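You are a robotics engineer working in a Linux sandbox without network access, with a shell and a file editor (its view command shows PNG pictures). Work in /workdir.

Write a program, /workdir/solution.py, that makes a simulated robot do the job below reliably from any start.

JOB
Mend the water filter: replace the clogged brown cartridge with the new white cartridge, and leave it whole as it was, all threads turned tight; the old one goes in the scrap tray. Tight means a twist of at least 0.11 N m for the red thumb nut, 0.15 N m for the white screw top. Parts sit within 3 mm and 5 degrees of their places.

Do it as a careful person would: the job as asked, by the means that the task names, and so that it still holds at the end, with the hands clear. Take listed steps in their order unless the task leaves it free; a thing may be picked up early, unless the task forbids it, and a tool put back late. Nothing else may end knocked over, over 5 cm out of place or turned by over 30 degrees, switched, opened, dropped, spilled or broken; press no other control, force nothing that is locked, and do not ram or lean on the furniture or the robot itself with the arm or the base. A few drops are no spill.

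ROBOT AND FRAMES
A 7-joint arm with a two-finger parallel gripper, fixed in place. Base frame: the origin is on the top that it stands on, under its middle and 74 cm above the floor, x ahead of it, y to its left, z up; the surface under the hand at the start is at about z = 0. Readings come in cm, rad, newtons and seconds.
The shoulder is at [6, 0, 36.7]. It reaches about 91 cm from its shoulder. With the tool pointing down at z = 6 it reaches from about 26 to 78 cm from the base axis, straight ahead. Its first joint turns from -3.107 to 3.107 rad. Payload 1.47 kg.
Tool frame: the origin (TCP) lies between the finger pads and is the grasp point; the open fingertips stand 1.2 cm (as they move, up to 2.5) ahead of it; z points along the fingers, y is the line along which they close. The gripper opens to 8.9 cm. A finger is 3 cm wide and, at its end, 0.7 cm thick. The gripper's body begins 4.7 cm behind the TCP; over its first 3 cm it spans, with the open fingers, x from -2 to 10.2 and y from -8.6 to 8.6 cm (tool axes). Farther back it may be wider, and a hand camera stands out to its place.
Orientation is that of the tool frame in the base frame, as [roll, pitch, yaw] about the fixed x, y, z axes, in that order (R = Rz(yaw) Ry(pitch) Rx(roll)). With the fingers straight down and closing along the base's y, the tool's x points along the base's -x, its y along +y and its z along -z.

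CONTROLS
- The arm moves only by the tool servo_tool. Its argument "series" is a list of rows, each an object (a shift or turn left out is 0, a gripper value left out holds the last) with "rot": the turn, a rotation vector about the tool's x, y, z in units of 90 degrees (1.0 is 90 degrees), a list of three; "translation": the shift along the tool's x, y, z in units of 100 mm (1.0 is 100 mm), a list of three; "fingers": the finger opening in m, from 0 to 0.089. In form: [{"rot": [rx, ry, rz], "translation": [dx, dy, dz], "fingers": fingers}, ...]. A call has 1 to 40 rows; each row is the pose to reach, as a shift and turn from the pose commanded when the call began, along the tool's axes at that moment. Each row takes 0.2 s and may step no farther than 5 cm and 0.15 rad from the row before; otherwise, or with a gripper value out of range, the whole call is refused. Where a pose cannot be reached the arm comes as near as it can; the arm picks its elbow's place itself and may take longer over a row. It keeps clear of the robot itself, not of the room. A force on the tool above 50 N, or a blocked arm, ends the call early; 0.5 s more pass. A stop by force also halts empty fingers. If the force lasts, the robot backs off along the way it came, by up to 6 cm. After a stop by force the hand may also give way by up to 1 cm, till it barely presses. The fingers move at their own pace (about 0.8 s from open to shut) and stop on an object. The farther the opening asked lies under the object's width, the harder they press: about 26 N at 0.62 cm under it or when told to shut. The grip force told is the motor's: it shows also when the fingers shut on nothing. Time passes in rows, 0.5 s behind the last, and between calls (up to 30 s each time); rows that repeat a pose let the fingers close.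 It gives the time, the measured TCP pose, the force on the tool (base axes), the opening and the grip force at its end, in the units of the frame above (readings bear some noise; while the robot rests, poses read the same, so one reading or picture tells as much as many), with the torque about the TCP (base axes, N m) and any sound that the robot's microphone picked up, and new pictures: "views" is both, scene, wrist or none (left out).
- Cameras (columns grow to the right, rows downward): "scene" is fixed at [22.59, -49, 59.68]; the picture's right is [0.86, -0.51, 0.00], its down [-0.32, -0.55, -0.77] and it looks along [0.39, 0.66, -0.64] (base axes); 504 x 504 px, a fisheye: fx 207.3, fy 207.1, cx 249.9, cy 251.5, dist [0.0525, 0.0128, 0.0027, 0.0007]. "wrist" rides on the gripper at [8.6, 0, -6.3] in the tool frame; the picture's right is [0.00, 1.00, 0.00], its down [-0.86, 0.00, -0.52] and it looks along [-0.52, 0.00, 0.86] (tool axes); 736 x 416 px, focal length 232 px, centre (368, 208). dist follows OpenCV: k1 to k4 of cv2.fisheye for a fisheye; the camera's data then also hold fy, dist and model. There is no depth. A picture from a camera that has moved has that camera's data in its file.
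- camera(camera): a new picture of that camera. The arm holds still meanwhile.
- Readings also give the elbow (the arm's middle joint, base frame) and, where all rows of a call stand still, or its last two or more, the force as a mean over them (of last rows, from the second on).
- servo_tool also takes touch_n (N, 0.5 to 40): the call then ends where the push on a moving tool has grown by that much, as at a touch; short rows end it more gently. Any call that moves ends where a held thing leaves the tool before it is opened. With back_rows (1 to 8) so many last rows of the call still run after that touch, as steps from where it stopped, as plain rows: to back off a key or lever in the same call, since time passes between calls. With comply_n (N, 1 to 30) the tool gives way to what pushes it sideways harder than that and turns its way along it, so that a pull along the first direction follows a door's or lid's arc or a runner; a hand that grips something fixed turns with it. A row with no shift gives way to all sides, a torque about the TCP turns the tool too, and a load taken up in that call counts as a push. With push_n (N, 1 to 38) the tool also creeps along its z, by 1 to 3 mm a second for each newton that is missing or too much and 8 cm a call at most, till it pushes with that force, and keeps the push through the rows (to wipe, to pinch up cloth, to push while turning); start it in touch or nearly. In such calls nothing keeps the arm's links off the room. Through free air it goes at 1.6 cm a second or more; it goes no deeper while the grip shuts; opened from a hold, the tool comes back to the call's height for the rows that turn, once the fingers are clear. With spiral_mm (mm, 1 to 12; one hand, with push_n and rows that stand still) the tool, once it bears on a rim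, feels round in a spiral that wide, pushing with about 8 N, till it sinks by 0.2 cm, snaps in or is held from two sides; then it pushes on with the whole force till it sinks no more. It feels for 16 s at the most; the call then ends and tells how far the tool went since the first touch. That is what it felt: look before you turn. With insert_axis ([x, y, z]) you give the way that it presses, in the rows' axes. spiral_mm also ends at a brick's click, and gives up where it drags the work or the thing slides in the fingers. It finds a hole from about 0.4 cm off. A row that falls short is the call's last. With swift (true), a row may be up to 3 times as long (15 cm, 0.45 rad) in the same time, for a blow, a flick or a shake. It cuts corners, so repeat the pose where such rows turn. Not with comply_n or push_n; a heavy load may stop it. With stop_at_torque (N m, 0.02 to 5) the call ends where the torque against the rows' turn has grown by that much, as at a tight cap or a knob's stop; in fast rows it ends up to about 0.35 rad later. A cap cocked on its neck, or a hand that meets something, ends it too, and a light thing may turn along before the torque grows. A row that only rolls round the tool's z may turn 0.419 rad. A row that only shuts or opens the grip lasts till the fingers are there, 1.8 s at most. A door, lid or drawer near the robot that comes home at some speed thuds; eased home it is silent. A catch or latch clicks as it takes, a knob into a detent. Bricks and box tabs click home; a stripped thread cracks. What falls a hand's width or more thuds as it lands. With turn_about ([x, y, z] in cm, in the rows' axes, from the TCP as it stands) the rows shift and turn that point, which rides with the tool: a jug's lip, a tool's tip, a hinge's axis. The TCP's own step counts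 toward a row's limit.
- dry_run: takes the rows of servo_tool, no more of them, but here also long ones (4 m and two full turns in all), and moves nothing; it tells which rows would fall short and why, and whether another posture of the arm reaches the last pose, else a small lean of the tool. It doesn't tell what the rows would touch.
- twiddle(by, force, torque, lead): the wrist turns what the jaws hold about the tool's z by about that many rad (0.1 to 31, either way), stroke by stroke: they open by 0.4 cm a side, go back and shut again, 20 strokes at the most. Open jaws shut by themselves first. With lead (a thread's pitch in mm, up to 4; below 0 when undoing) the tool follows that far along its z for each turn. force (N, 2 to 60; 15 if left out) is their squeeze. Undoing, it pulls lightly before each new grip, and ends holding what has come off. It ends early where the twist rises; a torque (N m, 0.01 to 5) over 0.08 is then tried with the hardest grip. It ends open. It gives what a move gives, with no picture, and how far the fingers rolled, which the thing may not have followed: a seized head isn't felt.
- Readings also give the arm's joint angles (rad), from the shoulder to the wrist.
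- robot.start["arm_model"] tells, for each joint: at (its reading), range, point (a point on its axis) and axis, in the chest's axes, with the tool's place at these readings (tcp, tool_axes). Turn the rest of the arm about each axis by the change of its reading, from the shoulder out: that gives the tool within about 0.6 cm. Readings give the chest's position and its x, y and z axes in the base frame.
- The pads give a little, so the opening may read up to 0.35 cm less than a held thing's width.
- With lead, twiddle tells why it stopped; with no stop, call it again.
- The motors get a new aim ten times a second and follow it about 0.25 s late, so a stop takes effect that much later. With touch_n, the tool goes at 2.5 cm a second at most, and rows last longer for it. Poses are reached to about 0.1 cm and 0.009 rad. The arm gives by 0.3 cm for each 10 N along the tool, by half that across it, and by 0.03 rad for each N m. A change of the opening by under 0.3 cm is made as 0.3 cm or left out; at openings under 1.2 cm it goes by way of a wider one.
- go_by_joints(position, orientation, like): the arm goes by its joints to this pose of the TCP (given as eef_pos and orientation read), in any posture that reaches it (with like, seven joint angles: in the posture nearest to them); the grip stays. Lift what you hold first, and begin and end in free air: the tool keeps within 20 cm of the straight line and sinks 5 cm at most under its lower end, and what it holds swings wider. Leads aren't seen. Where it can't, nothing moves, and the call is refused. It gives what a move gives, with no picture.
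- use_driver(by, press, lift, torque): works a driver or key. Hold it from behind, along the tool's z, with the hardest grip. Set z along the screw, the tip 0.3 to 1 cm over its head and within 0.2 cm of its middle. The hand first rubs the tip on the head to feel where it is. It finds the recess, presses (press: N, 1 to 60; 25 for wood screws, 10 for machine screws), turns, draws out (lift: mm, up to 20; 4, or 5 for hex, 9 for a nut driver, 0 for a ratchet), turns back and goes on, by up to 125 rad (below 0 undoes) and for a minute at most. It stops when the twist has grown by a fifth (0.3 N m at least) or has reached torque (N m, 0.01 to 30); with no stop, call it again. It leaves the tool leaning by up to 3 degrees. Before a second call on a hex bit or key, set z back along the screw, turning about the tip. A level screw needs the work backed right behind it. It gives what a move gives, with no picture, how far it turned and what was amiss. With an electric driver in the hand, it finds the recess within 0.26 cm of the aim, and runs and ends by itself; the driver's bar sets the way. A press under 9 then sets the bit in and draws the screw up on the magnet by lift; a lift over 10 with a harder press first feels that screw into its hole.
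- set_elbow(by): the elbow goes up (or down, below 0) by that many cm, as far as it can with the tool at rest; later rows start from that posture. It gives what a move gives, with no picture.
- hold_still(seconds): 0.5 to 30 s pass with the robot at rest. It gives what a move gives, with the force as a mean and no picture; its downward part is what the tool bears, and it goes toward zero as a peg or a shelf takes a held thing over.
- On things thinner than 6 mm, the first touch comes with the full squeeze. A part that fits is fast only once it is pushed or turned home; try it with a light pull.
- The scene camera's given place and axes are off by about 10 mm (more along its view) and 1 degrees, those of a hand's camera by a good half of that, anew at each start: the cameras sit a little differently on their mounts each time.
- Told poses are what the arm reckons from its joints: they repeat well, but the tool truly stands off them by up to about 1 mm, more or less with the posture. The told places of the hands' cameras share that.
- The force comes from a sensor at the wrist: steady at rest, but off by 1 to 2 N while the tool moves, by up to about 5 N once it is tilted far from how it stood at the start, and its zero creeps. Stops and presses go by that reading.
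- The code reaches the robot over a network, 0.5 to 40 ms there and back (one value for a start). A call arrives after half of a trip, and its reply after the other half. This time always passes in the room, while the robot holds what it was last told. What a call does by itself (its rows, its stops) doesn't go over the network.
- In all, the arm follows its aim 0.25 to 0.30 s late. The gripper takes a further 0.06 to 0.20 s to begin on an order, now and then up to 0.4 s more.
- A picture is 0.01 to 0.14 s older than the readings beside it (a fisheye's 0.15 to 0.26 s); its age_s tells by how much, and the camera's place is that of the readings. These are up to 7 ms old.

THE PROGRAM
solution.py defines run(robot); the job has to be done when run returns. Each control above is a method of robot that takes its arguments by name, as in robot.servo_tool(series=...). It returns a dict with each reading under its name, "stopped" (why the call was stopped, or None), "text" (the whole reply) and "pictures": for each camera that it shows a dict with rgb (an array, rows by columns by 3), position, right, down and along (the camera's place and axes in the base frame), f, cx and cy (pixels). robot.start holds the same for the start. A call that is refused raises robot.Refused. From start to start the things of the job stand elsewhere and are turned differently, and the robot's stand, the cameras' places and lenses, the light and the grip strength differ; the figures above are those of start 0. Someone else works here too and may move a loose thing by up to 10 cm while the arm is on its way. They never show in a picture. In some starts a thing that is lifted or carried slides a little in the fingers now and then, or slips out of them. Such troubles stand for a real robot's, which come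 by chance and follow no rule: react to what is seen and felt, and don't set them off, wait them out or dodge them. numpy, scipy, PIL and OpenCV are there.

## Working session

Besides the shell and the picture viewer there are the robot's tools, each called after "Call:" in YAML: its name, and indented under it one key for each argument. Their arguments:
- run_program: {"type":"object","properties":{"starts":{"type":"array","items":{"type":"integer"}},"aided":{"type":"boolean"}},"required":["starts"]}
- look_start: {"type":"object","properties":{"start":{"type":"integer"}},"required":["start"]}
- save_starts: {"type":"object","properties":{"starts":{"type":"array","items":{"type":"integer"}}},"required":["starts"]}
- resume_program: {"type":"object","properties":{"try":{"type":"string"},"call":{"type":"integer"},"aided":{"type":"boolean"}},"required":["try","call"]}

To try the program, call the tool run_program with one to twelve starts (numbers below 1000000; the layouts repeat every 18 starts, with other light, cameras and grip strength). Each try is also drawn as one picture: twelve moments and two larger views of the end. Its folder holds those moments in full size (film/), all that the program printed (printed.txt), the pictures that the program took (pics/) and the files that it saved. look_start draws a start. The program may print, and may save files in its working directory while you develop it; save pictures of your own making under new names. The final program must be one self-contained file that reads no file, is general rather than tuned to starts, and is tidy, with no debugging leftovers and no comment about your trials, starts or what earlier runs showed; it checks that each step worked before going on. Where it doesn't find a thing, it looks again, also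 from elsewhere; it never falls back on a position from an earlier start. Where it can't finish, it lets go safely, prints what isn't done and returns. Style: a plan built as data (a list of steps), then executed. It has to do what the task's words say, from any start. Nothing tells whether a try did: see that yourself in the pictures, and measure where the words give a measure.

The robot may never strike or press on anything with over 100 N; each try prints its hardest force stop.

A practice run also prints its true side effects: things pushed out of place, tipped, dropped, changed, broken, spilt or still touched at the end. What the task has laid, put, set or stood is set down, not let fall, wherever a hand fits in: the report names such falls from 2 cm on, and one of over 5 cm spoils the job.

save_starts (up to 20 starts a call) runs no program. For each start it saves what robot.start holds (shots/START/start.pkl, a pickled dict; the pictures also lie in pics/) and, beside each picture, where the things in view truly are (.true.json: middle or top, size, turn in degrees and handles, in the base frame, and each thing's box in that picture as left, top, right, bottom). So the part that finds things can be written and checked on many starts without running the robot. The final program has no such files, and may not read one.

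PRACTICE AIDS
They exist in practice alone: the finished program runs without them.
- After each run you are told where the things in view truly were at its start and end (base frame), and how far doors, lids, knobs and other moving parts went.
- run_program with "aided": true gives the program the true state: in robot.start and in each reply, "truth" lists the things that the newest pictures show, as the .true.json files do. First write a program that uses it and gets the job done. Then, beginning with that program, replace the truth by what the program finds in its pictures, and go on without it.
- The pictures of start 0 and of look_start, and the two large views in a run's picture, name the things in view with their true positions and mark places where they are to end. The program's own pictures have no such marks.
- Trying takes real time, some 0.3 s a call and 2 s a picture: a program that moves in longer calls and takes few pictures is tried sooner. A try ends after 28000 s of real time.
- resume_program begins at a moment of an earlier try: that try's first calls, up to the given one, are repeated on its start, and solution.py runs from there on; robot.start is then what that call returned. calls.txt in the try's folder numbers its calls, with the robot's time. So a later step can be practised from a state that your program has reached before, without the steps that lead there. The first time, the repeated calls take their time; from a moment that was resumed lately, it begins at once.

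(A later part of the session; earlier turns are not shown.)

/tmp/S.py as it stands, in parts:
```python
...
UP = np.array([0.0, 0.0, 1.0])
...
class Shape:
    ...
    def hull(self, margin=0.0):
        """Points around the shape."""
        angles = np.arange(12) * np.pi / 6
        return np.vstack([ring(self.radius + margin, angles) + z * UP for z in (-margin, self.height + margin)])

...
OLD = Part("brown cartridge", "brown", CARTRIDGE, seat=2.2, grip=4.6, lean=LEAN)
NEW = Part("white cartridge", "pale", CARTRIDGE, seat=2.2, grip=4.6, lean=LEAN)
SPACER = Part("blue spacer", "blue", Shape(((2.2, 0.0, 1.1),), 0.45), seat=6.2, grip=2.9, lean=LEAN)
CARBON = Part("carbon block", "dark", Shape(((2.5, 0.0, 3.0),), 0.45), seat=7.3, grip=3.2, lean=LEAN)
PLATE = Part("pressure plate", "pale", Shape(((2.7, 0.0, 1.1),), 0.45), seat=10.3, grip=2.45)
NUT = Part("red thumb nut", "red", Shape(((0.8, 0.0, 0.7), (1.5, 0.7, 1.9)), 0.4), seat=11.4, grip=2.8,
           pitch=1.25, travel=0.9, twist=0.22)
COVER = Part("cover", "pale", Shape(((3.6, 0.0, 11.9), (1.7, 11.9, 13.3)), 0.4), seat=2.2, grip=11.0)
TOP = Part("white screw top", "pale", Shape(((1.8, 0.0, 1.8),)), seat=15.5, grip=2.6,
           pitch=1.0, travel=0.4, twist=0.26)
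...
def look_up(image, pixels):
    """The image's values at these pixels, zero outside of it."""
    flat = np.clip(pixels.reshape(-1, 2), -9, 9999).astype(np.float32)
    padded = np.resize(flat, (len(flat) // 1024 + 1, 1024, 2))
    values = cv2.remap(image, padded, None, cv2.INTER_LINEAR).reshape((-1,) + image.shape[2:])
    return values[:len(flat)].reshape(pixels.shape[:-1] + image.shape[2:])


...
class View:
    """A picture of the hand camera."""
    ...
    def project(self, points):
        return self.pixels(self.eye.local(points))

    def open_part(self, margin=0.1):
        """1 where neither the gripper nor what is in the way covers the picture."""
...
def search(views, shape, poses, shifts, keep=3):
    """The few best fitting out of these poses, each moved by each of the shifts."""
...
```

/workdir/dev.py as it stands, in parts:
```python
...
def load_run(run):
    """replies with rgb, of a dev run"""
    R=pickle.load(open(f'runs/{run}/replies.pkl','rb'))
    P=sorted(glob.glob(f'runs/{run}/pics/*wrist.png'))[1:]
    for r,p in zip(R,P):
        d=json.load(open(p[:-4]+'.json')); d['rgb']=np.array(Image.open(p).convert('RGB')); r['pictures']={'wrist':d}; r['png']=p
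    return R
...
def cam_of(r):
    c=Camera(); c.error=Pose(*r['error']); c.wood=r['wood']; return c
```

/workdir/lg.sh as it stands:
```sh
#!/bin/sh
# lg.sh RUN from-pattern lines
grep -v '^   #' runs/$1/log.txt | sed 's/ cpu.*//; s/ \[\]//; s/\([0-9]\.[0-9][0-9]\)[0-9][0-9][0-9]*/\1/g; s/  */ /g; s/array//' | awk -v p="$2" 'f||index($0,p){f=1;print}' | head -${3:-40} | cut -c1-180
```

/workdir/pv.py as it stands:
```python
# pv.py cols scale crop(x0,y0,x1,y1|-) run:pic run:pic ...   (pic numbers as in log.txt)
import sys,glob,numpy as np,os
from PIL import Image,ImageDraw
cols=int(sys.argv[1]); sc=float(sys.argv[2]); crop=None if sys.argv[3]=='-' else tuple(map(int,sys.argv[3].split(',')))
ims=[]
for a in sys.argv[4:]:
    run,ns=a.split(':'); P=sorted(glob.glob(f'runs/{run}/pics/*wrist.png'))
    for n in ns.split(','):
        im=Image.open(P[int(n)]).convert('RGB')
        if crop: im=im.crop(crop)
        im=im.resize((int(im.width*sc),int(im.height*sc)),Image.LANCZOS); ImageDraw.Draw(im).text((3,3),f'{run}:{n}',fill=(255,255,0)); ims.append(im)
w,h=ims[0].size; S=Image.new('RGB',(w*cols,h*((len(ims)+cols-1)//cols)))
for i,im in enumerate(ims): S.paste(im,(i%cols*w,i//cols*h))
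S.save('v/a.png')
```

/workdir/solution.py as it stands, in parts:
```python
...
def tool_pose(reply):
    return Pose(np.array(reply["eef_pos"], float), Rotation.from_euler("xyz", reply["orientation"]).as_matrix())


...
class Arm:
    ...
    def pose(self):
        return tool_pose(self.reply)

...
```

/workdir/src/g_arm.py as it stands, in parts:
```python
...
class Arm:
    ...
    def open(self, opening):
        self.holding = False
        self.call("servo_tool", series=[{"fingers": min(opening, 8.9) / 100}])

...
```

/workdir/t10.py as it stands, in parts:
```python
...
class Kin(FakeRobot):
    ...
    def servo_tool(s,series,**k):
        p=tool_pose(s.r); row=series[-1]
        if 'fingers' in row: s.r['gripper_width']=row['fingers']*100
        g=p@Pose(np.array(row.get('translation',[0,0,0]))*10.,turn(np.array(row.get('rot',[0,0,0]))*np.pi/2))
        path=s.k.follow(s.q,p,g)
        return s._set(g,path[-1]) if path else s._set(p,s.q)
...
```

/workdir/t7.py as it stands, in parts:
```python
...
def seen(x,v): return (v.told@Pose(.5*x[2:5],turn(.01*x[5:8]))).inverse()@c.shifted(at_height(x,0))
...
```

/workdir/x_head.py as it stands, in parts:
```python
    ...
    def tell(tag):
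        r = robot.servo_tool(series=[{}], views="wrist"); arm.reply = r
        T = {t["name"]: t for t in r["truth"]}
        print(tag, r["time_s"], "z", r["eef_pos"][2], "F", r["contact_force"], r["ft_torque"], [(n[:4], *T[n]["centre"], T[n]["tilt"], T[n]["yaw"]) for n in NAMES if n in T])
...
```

```bash
cd /workdir && cat > t17.py <<'E'
from dev import *
N={OLD:"clogged brown cartridge",NEW:"new white cartridge",COVER:"filter cover"}
P=(OLD,NEW,SPACER,CARBON,PLATE,NUT,COVER,TOP); res={}
for run in sorted(os.listdir('runs')):
    if not run.startswith(('021','015','027','028')): continue
    if not os.path.exists(f'runs/{run}/replies.pkl'): continue
    R=load_run(run); loc={}
    for r in R:
        if r['holding'] or r['step'].startswith('surv'): continue
        v=None; T={t['name']:t for t in r['truth']}
        for part in P:
            t=T.get(N.get(part,part.name))
            if not t or t['centre'][2]>part.shape.height/2+1.2: continue
            c=np.array(t['centre'])
            if np.linalg.norm(np.array(r['pictures']['wrist']['position'])-c)>32: continue
            if v is None: v=View(r,cam_of(r)); op=v.open_part()
            px=v.project(c+0.6*(part.shape.hull()-part.shape.height/2*UP)); seen=look_up(op,px)
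            if seen.sum()<20: continue
            ij=np.round(px[seen>0.5]).astype(int)
            hsv=v.hsv[ij[:,1],ij[:,0]]
            res.setdefault(part.name,[]).append((run,r['n'],hsv,r['wood']))
pickle.dump(res,open('hsv.pkl','wb'))
for name,L in res.items():
    M=np.array([np.median(h,axis=0) for _,_,h,_ in L])
    print(name,len(L)); 
    for k,c in enumerate('HSV'): print('  ',c,np.percentile(M[:,k],[0,2,10,50,90,98,100]))
E
time python3 t17.py
```

```text
white cartridge 99
   H [ 32.743  36.924  72.019 190.578 206.06  245.85  334.066]
   S [0.    0.001 0.002 0.042 0.106 0.174 0.27 ]
   V [0.199 0.455 0.737 0.96  0.998 0.999 1.   ]
red thumb nut 128
   H [  0.351   0.381   0.582   1.565 359.006 359.735 359.744]
   S [0.26  0.49  0.591 0.814 0.902 0.937 0.94 ]
   V [0.486 0.527 0.616 0.785 0.862 0.94  0.997]
blue spacer 43
   H [158.906 204.546 215.218 218.079 222.321 223.507 223.666]
   S [0.002 0.444 0.654 0.835 0.88  0.905 0.909]
   V [0.516 0.524 0.653 0.833 0.959 0.997 0.997]
carbon block 67
   H [188.821 191.533 207.06  212.756 217.208 226.295 229.59 ]
   S [0.063 0.085 0.14  0.306 0.331 0.395 0.4  ]
   V [0.063 0.141 0.184 0.327 0.39  0.418 0.426]
brown cartridge 105
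   H [12.826 16.094 19.789 22.353 25.84  26.334 26.403]
   S [0.476 0.491 0.526 0.615 0.677 0.714 0.721]
   V [0.027 0.055 0.185 0.366 0.481 0.575 0.635]
cover 31
   H [188.768 188.93  193.834 201.204 205.539 211.716 218.034]
   S [0.002 0.075 0.139 0.207 0.274 0.306 0.322]
   V [0.499 0.525 0.6   0.821 0.935 0.968 0.998]
pressure plate 108
   H [ 97.576 168.079 200.39  208.454 211.513 215.113 218.454]
   S [0.029 0.062 0.13  0.262 0.317 0.323 0.326]
   V [0.377 0.436 0.482 0.688 0.824 0.903 0.944]
white screw top 206
   H [ 10.666  28.948  98.226 180.316 204.316 237.327 250.516]
   S [0.    0.001 0.001 0.031 0.099 0.142 0.225]
   V [0.763 0.803 0.849 0.977 0.999 0.999 1.   ]
real	0m44.214s
user	0m36.488s
sys	0m2.778s
```

```bash
cd /workdir && ./lg.sh 028_start48 "sight_tray|TROUBLE" 30; grep -n "pic4[3-9]\|pic5[0-9]" runs/028_start48/log.txt | head -20; python3 pv.py 2 1 - 028_start48:44,45,46,47
```

```text
297:   #226 pic43 t=625.2
308:   #235 pic44 t=649.4
313:   #237 pic45 t=652.7
317:   #240 pic46 t=657.4
322:   #244 pic47 t=664.5
327:   #247 pic48 t=670.0
332:   #249 pic49 t=673.3
336:   #252 pic50 t=677.3
341:   #256 pic51 t=684.3
346:   #259 pic52 t=689.7
351:   #261 pic53 t=693.1
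355:   #264 pic54 t=697.0
360:   #268 pic55 t=704.1
365:   #271 pic56 t=709.4
370:   #273 pic57 t=712.6
374:   #276 pic58 t=716.6
379:   #280 pic59 t=723.6
```

View /workdir/v/a.png

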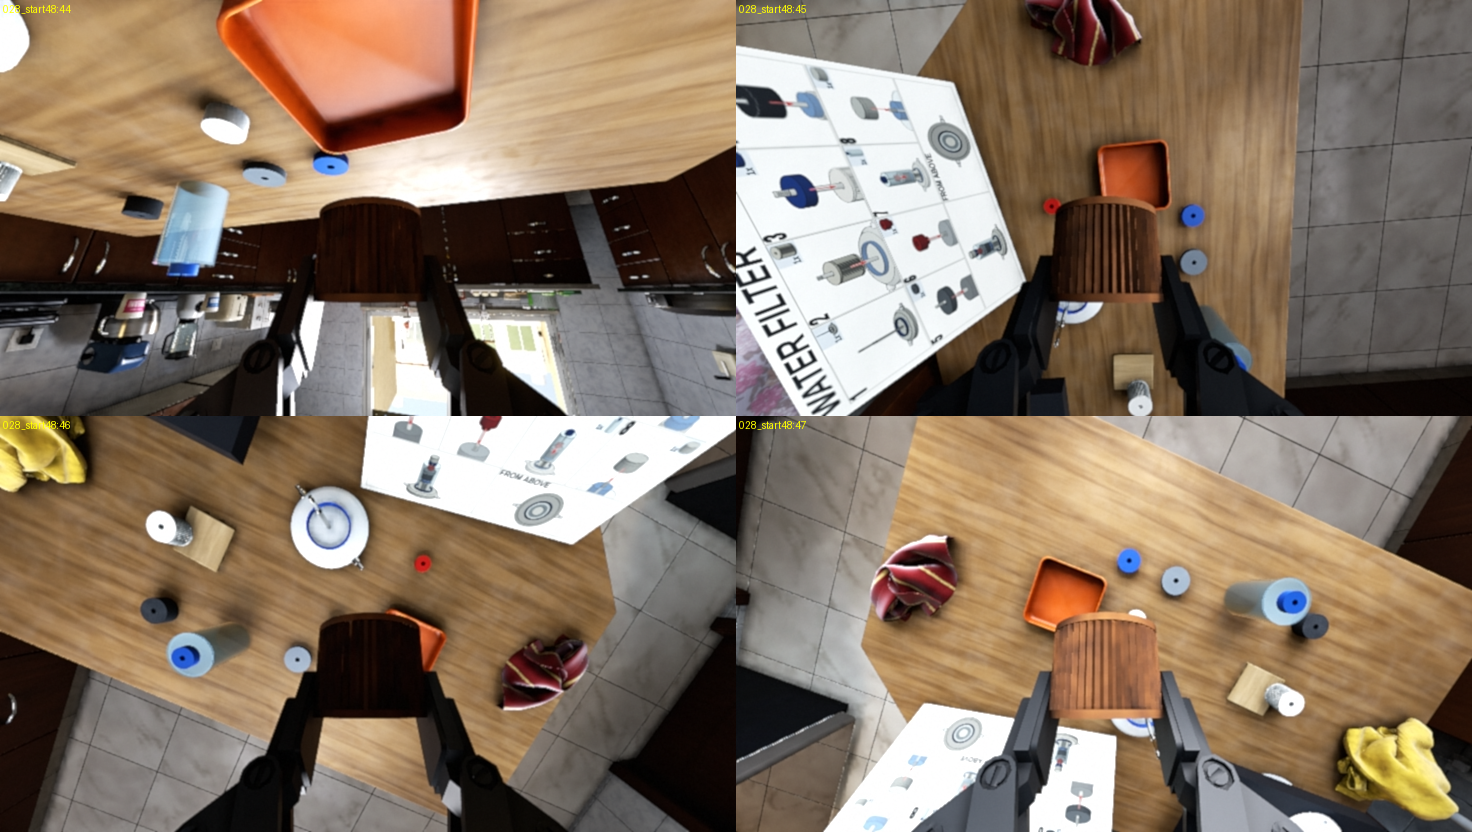

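```bash
cd /workdir && cat > t18.py <<'E'
from dev import *
R=load_run('028_start48'); r=R[43]; v=View(r,cam_of(r)); print(r['wood'])
for y in range(10,150,15): print(y,[tuple(np.round(v.hsv[y,x],2).tolist()) for x in (300,350,400,440,520,600)])
E
python3 t18.py | sed 's/0000000[0-9]*//g; s/9999999[0-9]*//g' | cut -c1-260; grep -h "sight_tray" runs/028_start48/log.txt | head -12
```

```text
(np.float32(31.753527), np.float32(0.4771257))
10 [(20.760000228881836, 0.699999988079071, 0.9700000286102295), (21.780000686645508, 0.5799999833106995, 0.9900000095367432), (19.440000534057617, 0.49000000953674316, 0.9700000286102295), (14.65999984741211, 0.4099999964237213, 0.9100000262260437), (32.43000
25 [(21.260000228881836, 0.6499999761581421, 0.9700000286102295), (22.270000457763672, 0.6299999952316284, 0.9700000286102295), (20.690000534057617, 0.5400000214576721, 0.9599999785423279), (15.020000457763672, 0.4099999964237213, 0.8899999856948853), (31.8899
40 [(20.8700008392334, 0.5799999833106995, 0.9700000286102295), (21.719999313354492, 0.6299999952316284, 0.9599999785423279), (20.469999313354492, 0.5600000023841858, 0.949999988079071), (14.739999771118164, 0.4099999964237213, 0.8700000047683716), (33.1199989
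55 [(20.360000610351562, 0.5600000023841858, 0.9599999785423279), (20.290000915527344, 0.5299999713897705, 0.9599999785423279), (20.450000762939453, 0.5699999928474426, 0.9399999976158142), (14.770000457763672, 0.41999998688697815, 0.8600000143051147), (34.659
70 [(18.549999237060547, 0.5299999713897705, 0.9300000071525574), (19.360000610351562, 0.47999998927116394, 0.9599999785423279), (17.280000686645508, 0.4099999964237213, 0.9399999976158142), (13.869999885559082, 0.41999998688697815, 0.8199999928474426), (34.38
85 [(15.25, 0.5199999809265137, 0.8600000143051147), (17.3700008392334, 0.41999998688697815, 0.9399999976158142), (14.020000457763672, 0.3100000023841858, 0.9200000166893005), (8.9399995803833, 0.3400000035762787, 0.75), (34.9900016784668, 0.2800000011920929, 
100 [(16.34000015258789, 0.9800000190734863, 0.6000000238418579), (13.6899995803833, 0.3400000035762787, 0.9100000262260437), (10.6899995803833, 0.38999998569488525, 0.7200000286102295), (6.869999885559082, 0.9399999976158142, 0.17000000178813934), (33.9199981
115 [(18.1200008392334, 0.9599999785423279, 0.75), (9.829999923706055, 0.4399999976158142, 0.6299999952316284), (5.289999961853027, 0.9599999785423279, 0.2), (5.960000038146973, 0.9599999785423279, 0.25999999046325684), (35.06999969482422, 0.27000001072883606,
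130 [(30.84000015258789, 0.3799999952316284, 0.7599999904632568), (4.25, 0.949999988079071, 0.17000000178813934), (10.210000038146973, 0.9599999785423279, 0.4), (12.59000015258789, 0.6399999856948853, 0.5799999833106995), (33.939998626708984, 0.259999990463256
145 [(33.279998779296875, 0.38999998569488525, 0.75), (11.15999984741211, 0.949999988079071, 0.4099999964237213), (31.110000610351562, 0.14, 0.9300000071525574), (29.170000076293945, 0.10, 0.9599999785423279), (32.97999954223633, 0.28999999165534973, 0.8100000
 sight_tray False [30.   59.82  0.  ] err=[-0.5   0.32  0.  ] tilt=0 [] cpu0.0
 sight_tray True [30. 60.  0.] err=[-0.5  0.5  0. ] tilt=0 [] cpu0.1
 sight_tray False [30. 60.  0.] err=[-0.5  0.5  0. ] tilt=0 [] cpu0.0
 sight_tray True [30. 60.  0.] err=[-0.5  0.5  0. ] tilt=0 [] cpu0.1
 sight_tray False [30. 60.  0.] err=[-0.5  0.5  0. ] tilt=0 [] cpu0.0
 sight_tray True [30. 60.  0.] err=[-0.5  0.5  0. ] tilt=0 [] cpu0.1
 sight_tray False [30. 60.  0.] err=[-0.5  0.5  0. ] tilt=0 [] cpu0.0
 sight_tray True [30. 60.  0.] err=[-0.5  0.5  0. ] tilt=0 [] cpu0.1
 sight_tray False [30. 60.  0.] err=[-0.5  0.5  0. ] tilt=0 [] cpu0.0
 sight_tray True [30. 60.  0.] err=[-0.5  0.5  0. ] tilt=0 [] cpu0.1
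 sight_tray False [30. 60.  0.] err=[-0.5  0.5  0. ] tilt=0 [] cpu0.0
 sight_tray True [30. 60.  0.] err=[-0.5  0.5  0. ] tilt=0 [] cpu0.1
```

```bash
cd /workdir && awk '/== screw the top/{f=1} f' runs/028_start57/log.txt | grep -v "^   #" | head -50 | cut -c1-190; grep -l spiral runs/*/calls.txt 2>/dev/null | head
```

```text
== screw the top tight
 approach [ 17.32 -51.03  10.19] head=0.00 [] cpu0.1
 sight white screw top True [ 18.01 -51.08   0.9 ] mytilt=0.0 err=[0.01 0.02 0.  ] tilt=0 [0.9] cpu0.2
 approach [ 18.01 -51.08   2.6 ] head=-1.26 [] cpu0.5
 approach [ 30.96 -38.9   18.09] head=0.00 [] cpu0.1
 find_hold white screw top dev=[-0.09 -0.03 -0.09] pitch=0.2 was=[-0.02  0.    0.01] 0.0 mytilt=0.2 err=[-0.01 -0.06 -0.11] tilt=0 [1.0, 0.92, 0.89, 0.89] cpu0.2
 find_base [ 30.95 -38.9    0.  ] err=[ 0.05 -0.    0.  ] tilt=0 [0.9] cpu0.0
 lower [ 30.95 -38.9    0.  ] exp=16.60 -> 16.467772562213828 [] cpu0.0
 lower [ 31.12 -38.9    0.  ] exp=16.37 -> 16.53759331483663 [] cpu0.0
 lower [ 31.04 -38.76   0.  ] exp=16.37 -> 16.51759331483663 [] cpu0.0
 lower [ 30.87 -38.76   0.  ] exp=16.37 -> 16.38766349128225 [] cpu0.0
 lower [ 30.78 -38.9    0.  ] exp=16.37 -> 16.39759331483663 [] cpu0.0
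 lower [ 30.87 -39.05   0.  ] exp=16.37 -> 16.46759331483663 [] cpu0.0
 lower [ 31.04 -39.05   0.  ] exp=16.37 -> 16.51759331483663 [] cpu0.0
 lower [ 31.28 -38.9    0.  ] exp=16.37 -> 16.52759331483663 [] cpu0.0
 lower [ 31.22 -38.71   0.  ] exp=16.37 -> 16.50759331483663 [] cpu0.0
 lower [ 31.06 -38.59   0.  ] exp=16.37 -> 16.50759331483663 [] cpu0.0
 lower [ 30.85 -38.59   0.  ] exp=16.37 -> 16.51759331483663 [] cpu0.0
 lower [ 30.69 -38.71   0.  ] exp=16.37 -> 16.52759331483663 [] cpu0.0
 lower [ 30.62 -38.9    0.  ] exp=16.37 -> 16.49759331483663 [] cpu0.0
 lower [ 30.69 -39.1    0.  ] exp=16.37 -> 16.48759331483663 [] cpu0.0
 lower [ 30.85 -39.22   0.  ] exp=16.37 -> 16.50759331483663 [] cpu0.0
 lower [ 31.06 -39.22   0.  ] exp=16.37 -> 16.49759331483663 [] cpu0.0
 lower [ 31.22 -39.1    0.  ] exp=16.37 -> 16.51759331483663 [] cpu0.0
 lower [ 31.45 -38.9    0.  ] exp=16.37 -> 16.49759331483663 [] cpu0.0
 lower [ 31.4  -38.69   0.  ] exp=16.37 -> 16.50759331483663 [] cpu0.0
 lower [ 31.27 -38.51   0.  ] exp=16.37 -> 16.48759331483663 [] cpu0.0
 lower [ 31.07 -38.42   0.  ] exp=16.37 -> 16.46759331483663 [] cpu0.0
 lower [ 30.84 -38.42   0.  ] exp=16.37 -> 16.50759331483663 [] cpu0.0
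 lower [ 30.64 -38.51   0.  ] exp=16.37 -> 16.477593314836632 [] cpu0.0
 lower [ 30.5  -38.69   0.  ] exp=16.37 -> 16.46759331483663 [] cpu0.0
 lower [ 30.45 -38.9    0.  ] exp=16.37 -> 16.48759331483663 [] cpu0.0
 lower [ 30.5  -39.12   0.  ] exp=16.37 -> 16.49759331483663 [] cpu0.0
 lower [ 30.64 -39.3    0.  ] exp=16.37 -> 16.46759331483663 [] cpu0.0
 lower [ 30.84 -39.39   0.  ] exp=16.37 -> 16.46759331483663 [] cpu0.0
 lower [ 31.07 -39.39   0.  ] exp=16.37 -> 16.48759331483663 [] cpu0.0
 lower [ 31.27 -39.3    0.  ] exp=16.37 -> 16.477593314836632 [] cpu0.0
 lower [ 31.4  -39.12   0.  ] exp=16.37 -> 16.45759331483663 [] cpu0.0
 find_base [ 30.95 -38.9    0.  ] err=[ 0.05 -0.    0.  ] tilt=0 [0.91] cpu0.0
 find_base [ 30.92 -38.93   0.  ] err=[ 0.02 -0.03  0.  ] tilt=0 [0.86] cpu0.0
 find_base [ 30.89 -38.92   0.  ] err=[-0.01 -0.02  0.  ] tilt=0 [0.85] cpu0.0
 find_base [ 30.9  -38.93   0.  ] err=[-0.   -0.03  0.  ] tilt=0 [0.87] cpu0.1
 find_base [ 30.9  -38.93   0.  ] err=[ 0.   -0.03  0.  ] tilt=0 [0.86] cpu0.0
 find_base [ 30.89 -38.92   0.  ] err=[-0.01 -0.02  0.  ] tilt=0 [0.86] cpu0.0
 find_base [ 30.9  -38.93   0.  ] err=[ 0.   -0.03  0.  ] tilt=0 [0.87] cpu0.0
 find_base [ 30.89 -38.94   0.  ] err=[-0.01 -0.04  0.  ] tilt=0 [0.87] cpu0.0
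 find_base [ 30.9  -38.94   0.  ] err=[ 0.   -0.04  0.  ] tilt=0 [0.87] cpu0.0
 find_base [ 30.88 -38.92   0.  ] err=[-0.02 -0.02  0.  ] tilt=0 [0.87] cpu0.0
 find_base [ 30.9  -38.92   0.  ] err=[ 0.   -0.02  0.  ] tilt=0 [0.86] cpu0.0
 find_base [ 30.91 -38.93   0.  ] err=[ 0.01 -0.03  0.  ] tilt=0 [0.87] cpu0.0
```

```bash
cd /workdir && cat > st2.py <<'E'
import glob,re,sys
for f in sorted(glob.glob('runs/0[12][1578]_*/log.txt')):
    step=None; out={}
    for l in open(f):
        if l.startswith('=='): step=l[3:].strip()
        elif l.startswith(' lower') and step.startswith(('fit','screw')):
            m=re.search(r'\[\s*(\S+)\s+(\S+)\s+\S+\s*\] exp=(\S+) -> (\S+)',l)
            out.setdefault(step,[]).append((float(m[1]),float(m[2]),float(m[3]),None if m[4]=='None' else round(float(m[4]),2)))
    for s,L in out.items():
        if len(L)>2 or (len(L)==2 and L[0][3] is not None):
            print(f[5:16],s[:18],len(L),'first',L[0][3], 'last',[(round(x-L[0][0],2),round(y-L[0][1],2),z) for x,y,e,z in L[-2:]])
E
python3 st2.py
```

```text
015_start1/ fit the white cart 4 first None last [(0.1, 0.0, None), (0.1, 0.0, 2.21)]
015_start1/ fit the spacer 13 first 16.65 last [(-0.14, -0.23, None), (-0.14, -0.23, 6.16)]
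015_start1/ fit the carbon blo 12 first 16.58 last [(-0.22, -0.09, None), (-0.22, -0.09, 7.31)]
015_start1/ screw the top tigh 6 first 16.57 last [(-0.17, 0.0, 16.57), (-0.09, -0.15, 15.92)]
015_start2/ fit the spacer 4 first None last [(0.1, 0.0, None), (0.1, 0.0, 6.2)]
015_start5/ fit the white cart 48 first 17.33 last [(0.81, -0.39, 16.79), (0.95, -0.22, 16.69)]
021_start0/ fit the spacer 5 first None last [(0.05, 0.08, None), (0.05, 0.08, 6.23)]
021_start0/ fit the carbon blo 5 first None last [(0.05, 0.08, None), (0.05, 0.08, 7.29)]
021_start0/ screw the top tigh 4 first 16.57 last [(0.08, 0.15, 16.63), (-0.09, 0.15, 15.94)]
021_start17 fit the white cart 6 first None last [(-0.05, 0.09, None), (-0.05, 0.09, 2.07)]
021_start2/ fit the white cart 3 first -0.03 last [(23.99, -9.7, None), (23.99, -9.7, 2.2)]
021_start2/ fit the spacer 4 first None last [(0.1, 0.0, None), (0.1, 0.0, 6.11)]
021_start2/ fit the carbon blo 5 first None last [(0.05, 0.09, None), (0.05, 0.09, 7.24)]
021_start2/ screw the thumb nu 5 first 16.41 last [(-0.08, 0.15, None), (-0.08, 0.15, 11.98)]
021_start2/ screw the top tigh 4 first 16.53 last [(0.08, 0.15, 16.59), (-0.09, 0.15, 15.85)]
021_start3/ fit the spacer 12 first None last [(0.0, 0.2, None), (0.0, 0.2, 6.1)]
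021_start3/ screw the top tigh 4 first 16.53 last [(0.09, 0.14, 16.56), (-0.08, 0.14, 15.92)]
021_start5/ fit the white cart 7 first None last [(-0.1, 0.0, None), (-0.1, 0.0, 2.48)]
027_start10 fit the spacer 6 first None last [(0.2, 0.0, None), (0.2, 0.0, 6.07)]
027_start10 fit the carbon blo 4 first None last [(0.1, 0.0, None), (0.1, 0.0, 7.25)]
027_start13 fit the white cart 24 first 0.03 last [(-0.01, 0.04, -0.03), (0.0, -0.02, -0.01)]
027_start16 fit the white cart 3 first -0.0 last [(29.1, 18.54, None), (29.1, 18.54, 2.24)]
027_start16 fit the spacer 6 first None last [(0.2, 0.0, None), (0.2, 0.0, 6.12)]
027_start16 screw the thumb nu 4 first None last [(0.1, 0.0, None), (0.1, 0.0, 12.14)]
027_start16 screw the top tigh 4 first 16.52 last [(0.09, 0.15, 16.56), (-0.08, 0.15, 15.83)]
027_start40 fit the white cart 5 first None last [(0.05, 0.09, None), (0.05, 0.09, 2.2)]
027_start40 screw the top tigh 5 first 16.78 last [(-0.09, 0.15, 16.76), (-0.17, 0.0, 16.08)]
027_start43 fit the spacer 6 first None last [(-0.05, 0.09, None), (-0.05, 0.09, 6.19)]
027_start43 fit the carbon blo 5 first None last [(0.05, 0.09, None), (0.05, 0.09, 7.36)]
027_start47 fit the white cart 10 first None last [(0.05, -0.09, None), (0.05, -0.09, 2.33)]
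027_start6/ fit the white cart 8 first None last [(-0.05, -0.09, None), (-0.05, -0.09, 2.2)]
027_start6/ fit the carbon blo 8 first None last [(-0.05, -0.09, None), (-0.05, -0.09, 7.29)]
027_start6/ screw the top tigh 6 first 16.59 last [(-0.17, 0.0, 16.65), (-0.09, -0.15, 15.93)]
028_start13 fit the white cart 3 first -0.01 last [(-21.97, -48.67, None), (-21.97, -48.67, 2.21)]
028_start13 fit the carbon blo 10 first None last [(0.2, 0.0, None), (0.2, 0.0, 7.34)]
028_start44 fit the pressure p 16 first None last [(0.0, -0.2, 10.75), (0.14, -0.14, 10.77)]
028_start48 fit the spacer 14 first 16.57 last [(-0.22, 0.08, 6.72), (-0.32, 0.08, 6.1)]
028_start48 fit the carbon blo 7 first None last [(-0.1, 0.0, None), (-0.1, 0.0, 7.29)]
028_start48 screw the top tigh 15 first 16.2 last [(0.0, -0.2, 16.12), (0.14, -0.14, 16.23)]
028_start55 fit the carbon blo 6 first None last [(-0.05, 0.09, None), (-0.05, 0.09, 7.3)]
028_start57 fit the white cart 6 first None last [(-0.05, 0.08, None), (-0.05, 0.08, 2.23)]
028_start57 fit the carbon blo 5 first None last [(0.05, 0.08, None), (0.05, 0.08, 7.34)]
028_start57 screw the top tigh 31 first 16.47 last [(0.32, -0.4, 16.48), (0.45, -0.22, 16.46)]
028_start67 fit the white cart 3 first -0.0 last [(-21.89, -46.7, None), (-21.89, -46.7, 2.18)]
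028_start67 fit the spacer 7 first None last [(-0.1, 0.0, None), (-0.1, 0.0, 6.16)]
```

```bash
cd /workdir && awk '/== screw the top/{f=1} f' runs/028_start57/log.txt | sed -n 14,50p | cut -c1-170
```

```text
   #402 servo t=1142.8 p=[ 17.98 -51.03  21.53] F=[-0.3  0.3 -1.3] w=3.56 g=16.3   joints allow a turn about the tool's z of: [3.84, -2.967]
   #403 go_by t=1144.5 p=[ 30.98 -38.81  24.16] F=[-0.3  0.1 -0.7] w=3.56 g=16.2 q=[-0.91  0.08 -0.09  2.2   0.01  0.85 -1.01] 
   #404 servo t=1145.3 p=[ 31.   -38.94  21.24] F=[-0.4  0.  -0.7] w=3.56 g=16.5   joints allow a turn about the tool's z of: [4.189, -2.094]
 approach [ 30.96 -38.9   18.09] head=0.00 [] cpu0.1
   #405 pic70 t=1146.1
 find_hold white screw top dev=[-0.09 -0.03 -0.09] pitch=0.2 was=[-0.02  0.    0.01] 0.0 mytilt=0.2 err=[-0.01 -0.06 -0.11] tilt=0 [1.0, 0.92, 0.89, 0.89] cpu0.2
 find_base [ 30.95 -38.9    0.  ] err=[ 0.05 -0.    0.  ] tilt=0 [0.9] cpu0.0
   #406 servo t=1147.1 p=[ 31.01 -38.83  21.29] F=[-0.4  0.2 -1. ] w=3.56 g=16.8   joints allow a turn about the tool's z of: [4.189, -2.094]
   #407 servo t=1148.3 p=[ 31.06 -38.86  19.93] F=[-0.3  0.1 -0.9] w=3.56 g=15.9  touch joints allow a turn about the tool's z of: [4.189, -2.094]
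   #408 servo t=1150.4 p=[ 31.05 -38.89  19.16] F=[-0.7  0.  -0.5] w=3.56 g=16.2  touch joints allow a turn about the tool's z of: [4.189, -2.094] stopped in row 8: the f
 lower [ 30.95 -38.9    0.  ] exp=16.60 -> 16.467772562213828 [] cpu0.0
   #409 servo t=1151.2 p=[ 31.07 -38.84  19.6 ] F=[-0.4  0.2 -0.9] w=3.56 g=16.1   joints allow a turn about the tool's z of: [4.189, -2.094]
   #410 servo t=1152.0 p=[ 31.19 -38.9   19.49] F=[-0.5  0.1 -1. ] w=3.56 g=17.0   joints allow a turn about the tool's z of: [4.189, -2.094]
   #411 servo t=1153.3 p=[ 31.2  -38.94  19.23] F=[-0.5  0.2 -0.3] w=3.56 g=16.0  touch joints allow a turn about the tool's z of: [4.189, -2.094] stopped in row 4: the f
 lower [ 31.12 -38.9    0.  ] exp=16.37 -> 16.53759331483663 [] cpu0.0
   #412 servo t=1154.1 p=[ 31.19 -38.92  19.65] F=[-0.7  0.2 -1. ] w=3.56 g=16.8   joints allow a turn about the tool's z of: [4.189, -2.094]
   #413 servo t=1154.9 p=[ 31.12 -38.7   19.49] F=[-0.4  0.1 -0.9] w=3.56 g=16.3   joints allow a turn about the tool's z of: [4.189, -2.094]
   #414 servo t=1156.4 p=[ 31.15 -38.74  19.21] F=[-0.5  0.2 -0.2] w=3.56 g=15.8  touch joints allow a turn about the tool's z of: [4.189, -2.094] stopped in row 5: the f
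 lower [ 31.04 -38.76   0.  ] exp=16.37 -> 16.51759331483663 [] cpu0.0
   #415 servo t=1157.2 p=[ 31.12 -38.69  19.59] F=[-0.2  0.1 -0.8] w=3.56 g=16.4   joints allow a turn about the tool's z of: [4.189, -2.094]
   #416 servo t=1157.9 p=[ 30.92 -38.72  19.47] F=[-0.5  0.  -0.9] w=3.56 g=16.0   joints allow a turn about the tool's z of: [4.189, -2.094]
   #417 servo t=1159.6 p=[ 30.95 -38.83  19.08] F=[-0.2 -0.9 -1.1] w=3.56 g=16.1  touch joints allow a turn about the tool's z of: [4.189, -2.094] stopped in row 5: the f
 lower [ 30.87 -38.76   0.  ] exp=16.37 -> 16.38766349128225 [] cpu0.0
   #418 servo t=1160.3 p=[ 30.97 -38.7   19.52] F=[-0.4  0.  -1. ] w=3.56 g=16.2   joints allow a turn about the tool's z of: [4.189, -2.094]
   #419 servo t=1161.1 p=[ 30.83 -38.92  19.57] F=[-0.4  0.4 -1.1] w=3.56 g=16.5   joints allow a turn about the tool's z of: [4.189, -2.094]
   #420 servo t=1162.6 p=[ 30.89 -38.9   19.09] F=[-0.1  0.2 -1. ] w=3.56 g=16.1  touch joints allow a turn about the tool's z of: [4.189, -2.094] stopped in row 5: the f
 lower [ 30.78 -38.9    0.  ] exp=16.37 -> 16.39759331483663 [] cpu0.0
   #421 servo t=1163.4 p=[ 30.87 -38.9   19.58] F=[-0.5  0.2 -0.9] w=3.56 g=15.9   joints allow a turn about the tool's z of: [4.189, -2.094]
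   #422 servo t=1164.2 p=[ 30.97 -39.02  19.6 ] F=[-0.5  0.2 -0.8] w=3.56 g=16.3   joints allow a turn about the tool's z of: [4.189, -2.094]
   #423 servo t=1165.6 p=[ 30.96 -39.01  19.16] F=[-0.8  0.5 -0.5] w=3.56 g=15.8  touch joints allow a turn about the tool's z of: [4.189, -2.094] stopped in row 4: the f
 lower [ 30.87 -39.05   0.  ] exp=16.37 -> 16.46759331483663 [] cpu0.0
   #424 servo t=1166.4 p=[ 30.94 -39.    19.57] F=[-0.4  0.2 -0.8] w=3.56 g=16.5   joints allow a turn about the tool's z of: [4.189, -2.094]
   #425 servo t=1167.2 p=[ 31.08 -39.01  19.49] F=[-0.5  0.2 -0.9] w=3.56 g=16.3   joints allow a turn about the tool's z of: [4.189, -2.094]
   #426 servo t=1168.7 p=[ 31.09 -39.05  19.21] F=[-0.3  0.2 -0.2] w=3.56 g=15.8  touch joints allow a turn about the tool's z of: [4.189, -2.094] stopped in row 5: the f
 lower [ 31.04 -39.05   0.  ] exp=16.37 -> 16.51759331483663 [] cpu0.0
   #427 servo t=1169.5 p=[ 31.06 -39.02  19.62] F=[-0.3  0.2 -0.8] w=3.56 g=16.0   joints allow a turn about the tool's z of: [4.189, -2.094]
   #428 servo t=1170.2 p=[ 31.3  -38.83  19.5 ] F=[-0.6  0.2 -0.9] w=3.56 g=16.3   joints allow a turn about the tool's z of: [4.189, -2.094]
```

```bash
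cd /workdir && cat x_head.py; ls x*.py; cat build.sh; tail -20 $(ls -t x[0-9]*.py | head -1); sed -n 405,410p runs/028_start57/calls.txt | cut -c1-200
```

```text
def run(robot):
    arm = Arm(robot); arm.holding = False
    def tell(tag):
        r = robot.servo_tool(series=[{}], views="wrist"); arm.reply = r
        T = {t["name"]: t for t in r["truth"]}
        print(tag, r["time_s"], "z", r["eef_pos"][2], "F", r["contact_force"], r["ft_torque"], [(n[:4], *T[n]["centre"], T[n]["tilt"], T[n]["yaw"]) for n in NAMES if n in T])
    experiment(robot, arm, tell)
x1.py
x2.py
x3.py
x4.py
x5.py
x6.py
x_head.py
#!/bin/sh
# build.sh [dev ["step title to stop at"]]
cat src/*.py > solution.py
if [ "$1" = dev ]; then cat devlog.py >> solution.py; [ -n "$2" ] && echo "STOP_AT = '$2'" >> solution.py; fi
python3 -c "import ast;ast.parse(open('solution.py').read())" && wc -l solution.py
NAMES = ("red thumb nut",)
def experiment(robot, arm, tell):
    def yaw(r): return [t["yaw"] for t in r["truth"] if t["name"] == NAMES[0]]
    r = robot.servo_tool(series=[{}] * 3, views="wrist"); print("open", r["ft_torque"], yaw(r))
    r = robot.servo_tool(series=[{"fingers": 0.015}]); r = robot.servo_tool(series=[{}] * 3, views="wrist"); print("shut", r["ft_torque"], yaw(r))
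    for sign, n in ((1, 5), (-1, 9), (1, 12)):
        out = []
        for k in range(n):
            r = robot.servo_tool(series=[{"rot": [0, 0, sign * 0.04 / (np.pi / 2)]}], views="wrist"); out.append((r["ft_torque"][2], *yaw(r)))
        print(sign, out)
405 1146.1 s servo_tool
406 1147.1 s servo_tool
407 1148.3 s servo_tool
408 1150.4 s servo_tool
409 1151.2 s servo_tool
410 1152.0 s servo_tool
```

```bash
cd /workdir && cat > x7.py <<'E'
NAMES = ("white screw top", "water filter base")
def experiment(robot, arm, tell):
    tell("begin")
    def mv(d, **k):
        R = tool_pose(arm.reply).R
        arm.reply = robot.servo_tool(series=[{"translation": (np.array(d) @ R / 10).tolist()}] , **k)
    for shift in ((0, 0), (0.3, 0.1), (-0.5, -0.25)):
        mv([*shift, 0])
        r = arm.reply = robot.servo_tool(series=[{}] * 4, push_n=6, spiral_mm=5)
        print("\n".join(x for x in r["text"].split("\n") if not x.startswith(("truth", "chest", "joint", "elbow", "orient"))))
        tell("after")
        mv([0, 0, 19.4 - arm.pose.p[2]])
        tell("up")
E
cat src/*.py x_head.py x7.py > solution.py
```

```text
(no output)
```

Call:
resume_program:
  try: "028_start57"
  call: 408
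  aided: true

```text
start 57: the program ran to its end; ended at 1176 s after 16 calls; force stops 0; side effects: filter knob is still touched; picture: runs/029_start57/film.png
truly, at the start (base frame, cm): water filter base middle [30.9, -38.9, 8.3], turned -83.0 degrees; new white cartridge middle [25.2, -11.4, 2.5], turned 170.0 degrees; blue spacer middle [30.9, -38.9, 6.7], turned -83.0 degrees; carbon block middle [30.9, -38.9, 8.8], turned -83.0 degrees; pressure plate middle [30.9, -38.9, 10.8], turned -83.0 degrees; filter cover middle [30.9, -38.9, 8.9], turned -83.0 degrees; red thumb nut middle [30.9, -38.9, 12.3], turned -83.0 degrees; white screw top middle [30.9, -38.9, 16.4], turned -83.0 degrees; clogged brown cartridge middle [30.9, -38.9, 4.2], turned -83.0 degrees; filter scrap top [23.7, -64.3, 0.4], turned -62.0 degrees; water filter leaflet middle [53.4, -26.2, 13.3], turned -95.0 degrees; cartridge board middle [21.2, -17.1, 0.4], turned -96.0 degrees; yellow t-shirt middle [26.0, 16.7, 3.6], its own corners (two of the hem, then the upper outer ends) [[19.1, 17.3, 0.1], [25.4, 16.2, 0.1], [31.7, 10.6, 1.2], [20.1, 22.3, 0.4]], the middle of its top edge [34.6, 16.4, 0.2], 17% lying open
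truly, at the end (base frame, cm): water filter base middle [30.9, -38.8, 8.3], turned -82.0 degrees; new white cartridge middle [31.0, -38.8, 4.2], turned -167.0 degrees; carbon block middle [30.9, -38.9, 8.8], turned 155.0 degrees; pressure plate middle [31.0, -38.9, 10.8], turned -155.0 degrees; filter cover middle [31.0, -38.9, 8.9], turned -83.0 degrees; red thumb nut middle [30.9, -38.8, 12.3], turned 44.0 degrees; white screw top middle [31.0, -38.9, 17.6], turned -68.0 degrees; clogged brown cartridge middle [22.9, -65.0, 2.4], turned 150.0 degrees; filter scrap top [23.7, -64.3, 0.4], turned -62.0 degrees; water filter leaflet middle [53.4, -26.2, 13.3], turned -95.0 degrees; cartridge board middle [21.2, -17.1, 0.4], turned -96.0 degrees; scrap tray middle [23.7, -64.3, 1.5], turned -62.0 degrees
begin 1151.2 z 19.19 F [-0.8, 0.2, -0.8] [-0.05, -0.04, 0.01] [('whit', 31.0, -38.9, 17.5, 0, -66.0), ('wate', 30.9, -38.9, 8.3, 0, -83.0)]
time_s: 1154.8
eef_pos: [30.96, -38.89, 18.51]
contact_force: [-0.3, -0.6, -0.1]
mean force: [-1.69, 0.87, 3.64]
ft_torque: [-0.05, -0.06, 0.0]
gripper_width: 3.56
gripper_force: 16.2
the tool went since the first touch: [-0.11, 0.02, -0.66]
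stopped in row 4: it sank and bears again, or is held from two sides; the commanded pose is now the measured one
after 1155.6 z 18.51 F [-0.3, -0.5, -0.5] [-0.03, -0.07, 0.0] [('whit', 30.9, -38.9, 16.8, 0, -66.0), ('wate', 30.9, -38.9, 8.3, 0, -83.0)]
up 1157.2 z 19.44 F [-0.4, 0.2, -0.9] [-0.06, -0.08, 0.01] [('whit', 30.9, -38.9, 17.7, 1, -66.0), ('wate', 30.9, -38.9, 8.3, 0, -82.0)]
time_s: 1163.7
eef_pos: [30.94, -38.88, 18.54]
contact_force: [-0.4, -0.5, 0.4]
mean force: [-0.78, 0.19, 4.26]
ft_torque: [-0.11, -0.08, 0.01]
gripper_width: 3.56
gripper_force: 15.8
the tool went since the first touch: [-0.36, 0.0, -0.72]
stopped in row 4: it sank and bears again, or is held from two sides; the commanded pose is now the measured one
after 1164.4 z 18.54 F [-0.5, 0.1, -0.1] [-0.16, -0.08, 0.01] [('whit', 30.9, -38.9, 16.8, 0, -67.0), ('wate', 30.9, -38.9, 8.3, 0, -82.0)]
up 1166.0 z 19.39 F [-0.5, 0.1, -0.9] [-0.04, -0.09, 0.01] [('whit', 30.9, -38.8, 17.6, 1, -67.0), ('wate', 30.9, -38.8, 8.3, 0, -82.0)]
time_s: 1173.8
eef_pos: [30.92, -38.86, 18.56]
contact_force: [0.0, 0.2, -0.2]
mean force: [-0.85, 0.73, 4.38]
ft_torque: [-0.06, -0.1, 0.0]
gripper_width: 3.56
gripper_force: 16.1
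the tool went since the first touch: [0.41, 0.31, -0.71]
stopped in row 4: it sank and bears again, or is held from two sides; the commanded pose is now the measured one
after 1174.6 z 18.56 F [-0.2, 0.2, -0.5] [-0.07, -0.1, -0.01] [('whit', 30.9, -38.9, 16.8, 0, -67.0), ('wate', 30.9, -38.9, 8.3, 0, -82.0)]
up 1176.1 z 19.35 F [-0.5, 0.2, -0.9] [-0.06, -0.1, 0.01] [('whit', 31.0, -38.9, 17.6, 1, -68.0), ('wate', 30.9, -38.8, 8.3, 0, -82.0)]
```

```bash
cd /workdir && for x in "028_start48:fit the spacer" "028_start44:fit the pressure" "028_start48:screw the top"; do r=${x%%:*}; s=${x#*:}; echo $x; awk -v s="== $s" 'index($0,s)==1{f=1;next} /^==/{f=0} f' runs/$r/log.txt | grep -B1 "^ lower" | grep -v "^--" | cut -c1-100 | head -6; done
cat > x7.py <<'E'
NAMES = ("white screw top", "water filter base", "blue spacer", "pressure plate")
def experiment(robot, arm, tell):
    tell("begin")
    for k in range(3):
        r = arm.reply = robot.servo_tool(series=[{}] * 4, push_n=6, spiral_mm=5, insert_axis=(-UP @ arm.pose.R).tolist())
        print(" | ".join(x for x in r["text"].split("\n") if not x.startswith(("truth", "chest", "joint", "elbow", "orient", "gripper", "ft_", "contact"))))
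        tell("after")
E
cat src/*.py x_head.py x7.py > solution.py
```

```text
028_start48:fit the spacer
   #416 servo t=951.8 p=[16.24 36.5  19.49] F=[-0.4  0.6  0.4] w=4.24 g=17.0  touch joints allow a t
 lower [15.64 36.55  0.  ] exp=16.60 -> 16.57368170613465 [] cpu0.0
   #419 servo t=954.7 p=[16.45 36.51 19.49] F=[-0.2  0.3  0.2] w=4.24 g=17.3  touch joints allow a t
 lower [15.81 36.55  0.  ] exp=16.47 -> 16.574226671607487 [] cpu0.0
   #422 servo t=957.6 p=[16.35 36.69 19.49] F=[-0.2  0.6  0.4] w=4.24 g=16.7  touch joints allow a t
 lower [15.73 36.69  0.  ] exp=16.47 -> 16.574226671607487 [] cpu0.0
028_start44:fit the pressure
   #340 servo t=845.2 p=[28.81 34.65 18.44] F=[-0.2  0.2  0.1] w=5.25 g=19.1  touch joints allow a t
 lower [28.85 34.65  0.  ] exp=16.60 -> None [] cpu0.0
   #342 servo t=849.1 p=[28.86 34.66 13.2 ] F=[-0.2 -0.2  1. ] w=5.22 g=18.5  touch joints allow a t
 lower [28.85 34.65  0.  ] exp=10.30 -> 10.788219839421853 [] cpu0.0
   #345 servo t=852.1 p=[28.92 34.72 13.19] F=[-0.1  0.   0.6] w=5.22 g=18.8  touch joints allow a t
 lower [28.95 34.65  0.  ] exp=10.69 -> 10.778079442912517 [] cpu0.0
028_start48:screw the top
   #576 servo t=1338.0 p=[15.65 36.58 18.74] F=[ 0.1  0.3 -0.4] w=3.49 g=17.3  touch joints allow a 
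 lower [15.67 36.55  0.  ] exp=16.60 -> 16.20279895144125 [] cpu0.0
   #579 servo t=1340.8 p=[15.65 36.58 18.68] F=[-0.2 -0.1 -0.1] w=3.49 g=16.7  touch joints allow a 
 lower [15.77 36.55  0.  ] exp=16.10 -> 16.142898193663456 [] cpu0.0
   #582 servo t=1343.9 p=[15.63 36.55 18.54] F=[ 0.1 -0.6 -0.3] w=3.49 g=16.2  touch joints allow a 
 lower [15.72 36.64  0.  ] exp=16.10 -> 16.002784308555377 [] cpu0.0
```

Call:
resume_program:
  try: "028_start48"
  call: 416
  aided: true

```text
start 48: the program ran to its end; ended at 983 s after 7 calls; force stops 0; side effects: filter spacer is still touched; filter sediment is still touched; picture: runs/030_start48/film.png
truly, at the start (base frame, cm): water filter base middle [15.6, 36.6, 8.3], turned 64.0 degrees; new white cartridge middle [28.5, 11.0, 2.8], turned 134.0 degrees; carbon block middle [15.6, 36.6, 8.8], turned 64.0 degrees; pressure plate middle [15.6, 36.6, 10.8], turned 64.0 degrees; filter cover middle [15.6, 36.6, 8.9], turned 64.0 degrees; red thumb nut middle [15.6, 36.6, 12.3], turned 64.0 degrees; white screw top middle [15.6, 36.6, 16.4], turned 64.0 degrees; clogged brown cartridge middle [15.6, 36.6, 4.2], turned 64.0 degrees; filter scrap top [30.5, 59.5, 0.4], turned 91.0 degrees; scrap tray middle [30.5, 59.5, 1.5], turned 91.0 degrees; cartridge board middle [27.8, 15.5, 0.4], turned 86.0 degrees
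truly, at the end (base frame, cm): water filter base middle [15.6, 36.6, 8.3], turned 64.0 degrees; new white cartridge middle [15.5, 36.7, 4.2], turned 145.0 degrees; blue spacer middle [15.5, 36.6, 6.8], turned 44.0 degrees; carbon block middle [44.0, 12.9, 1.5], turned -62.0 degrees; pressure plate middle [42.0, 40.9, 0.6], turned 10.0 degrees; filter cover middle [44.1, 27.0, 6.7], turned 25.0 degrees; red thumb nut middle [13.9, 55.3, 1.0], turned -4.0 degrees; white screw top middle [32.0, 45.0, 0.9], turned 32.0 degrees; clogged brown cartridge middle [30.0, 60.1, 2.4], turned -123.0 degrees; filter scrap top [30.5, 59.5, 0.4], turned 91.0 degrees; cartridge board middle [27.8, 15.5, 0.4], turned 86.0 degrees; scrap tray middle [30.5, 59.5, 1.5], turned 91.0 degrees; water filter leaflet middle [-7.3, 57.3, 13.3], turned 101.0 degrees
begin 946.5 z 19.92 F [-0.4, 0.4, -0.5] [-0.04, 0.05, 0.07] [('whit', 32.0, 45.0, 0.9, 0, 32.0), ('wate', 15.6, 36.6, 8.3, 0, 64.0), ('blue', 16.0, 36.6, 17.6, 0, 45.0), ('pres', 42.0, 40.9, 0.6, 0, 10.0)]
time_s: 956.0 | eef_pos: [15.92, 36.52, 14.13] | mean force: [-0.34, 0.33, 2.11] | the tool went since the first touch: [-0.33, -0.05, -5.41] | stopped in row 4: it sank and bears again, or is held from two sides; the commanded pose is now the measured one
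after 956.7 z 14.13 F [-0.3, 0.6, 0.3] [-0.08, 0.03, 0.11] [('whit', 32.0, 45.0, 0.9, 0, 32.0), ('wate', 15.6, 36.6, 8.3, 0, 64.0), ('blue', 15.7, 36.5, 11.8, 0, 45.0), ('pres', 42.0, 40.9, 0.6, 0, 10.0)]
time_s: 964.2 | eef_pos: [15.79, 36.54, 9.09] | mean force: [-0.28, 0.28, 1.58] | the tool went since the first touch: [-0.13, 0.01, -5.04] | stopped in row 4: it sank and bears again, or is held from two sides; the commanded pose is now the measured one
after 965.0 z 9.09 F [-0.2, 0.3, 0.0] [-0.03, 0.05, 0.07] [('whit', 32.0, 45.0, 0.9, 0, 32.0), ('wate', 15.6, 36.6, 8.3, 0, 64.0), ('blue', 15.6, 36.6, 6.7, 0, 45.0), ('pres', 42.0, 40.9, 0.6, 0, 10.0)]
time_s: 982.2 | eef_pos: [15.69, 36.64, 9.04] | mean force: [0.31, 0.44, 5.46] | the tool went since the first touch: [-0.1, 0.09, -0.06]
after 982.9 z 9.04 F [4.0, -3.5, 6.5] [-0.07, 0.04, 0.12] [('whit', 32.0, 45.0, 0.9, 0, 32.0), ('wate', 15.6, 36.6, 8.3, 0, 64.0), ('blue', 15.5, 36.6, 6.8, 0, 44.0), ('pres', 42.0, 40.9, 0.6, 0, 10.0)]
```

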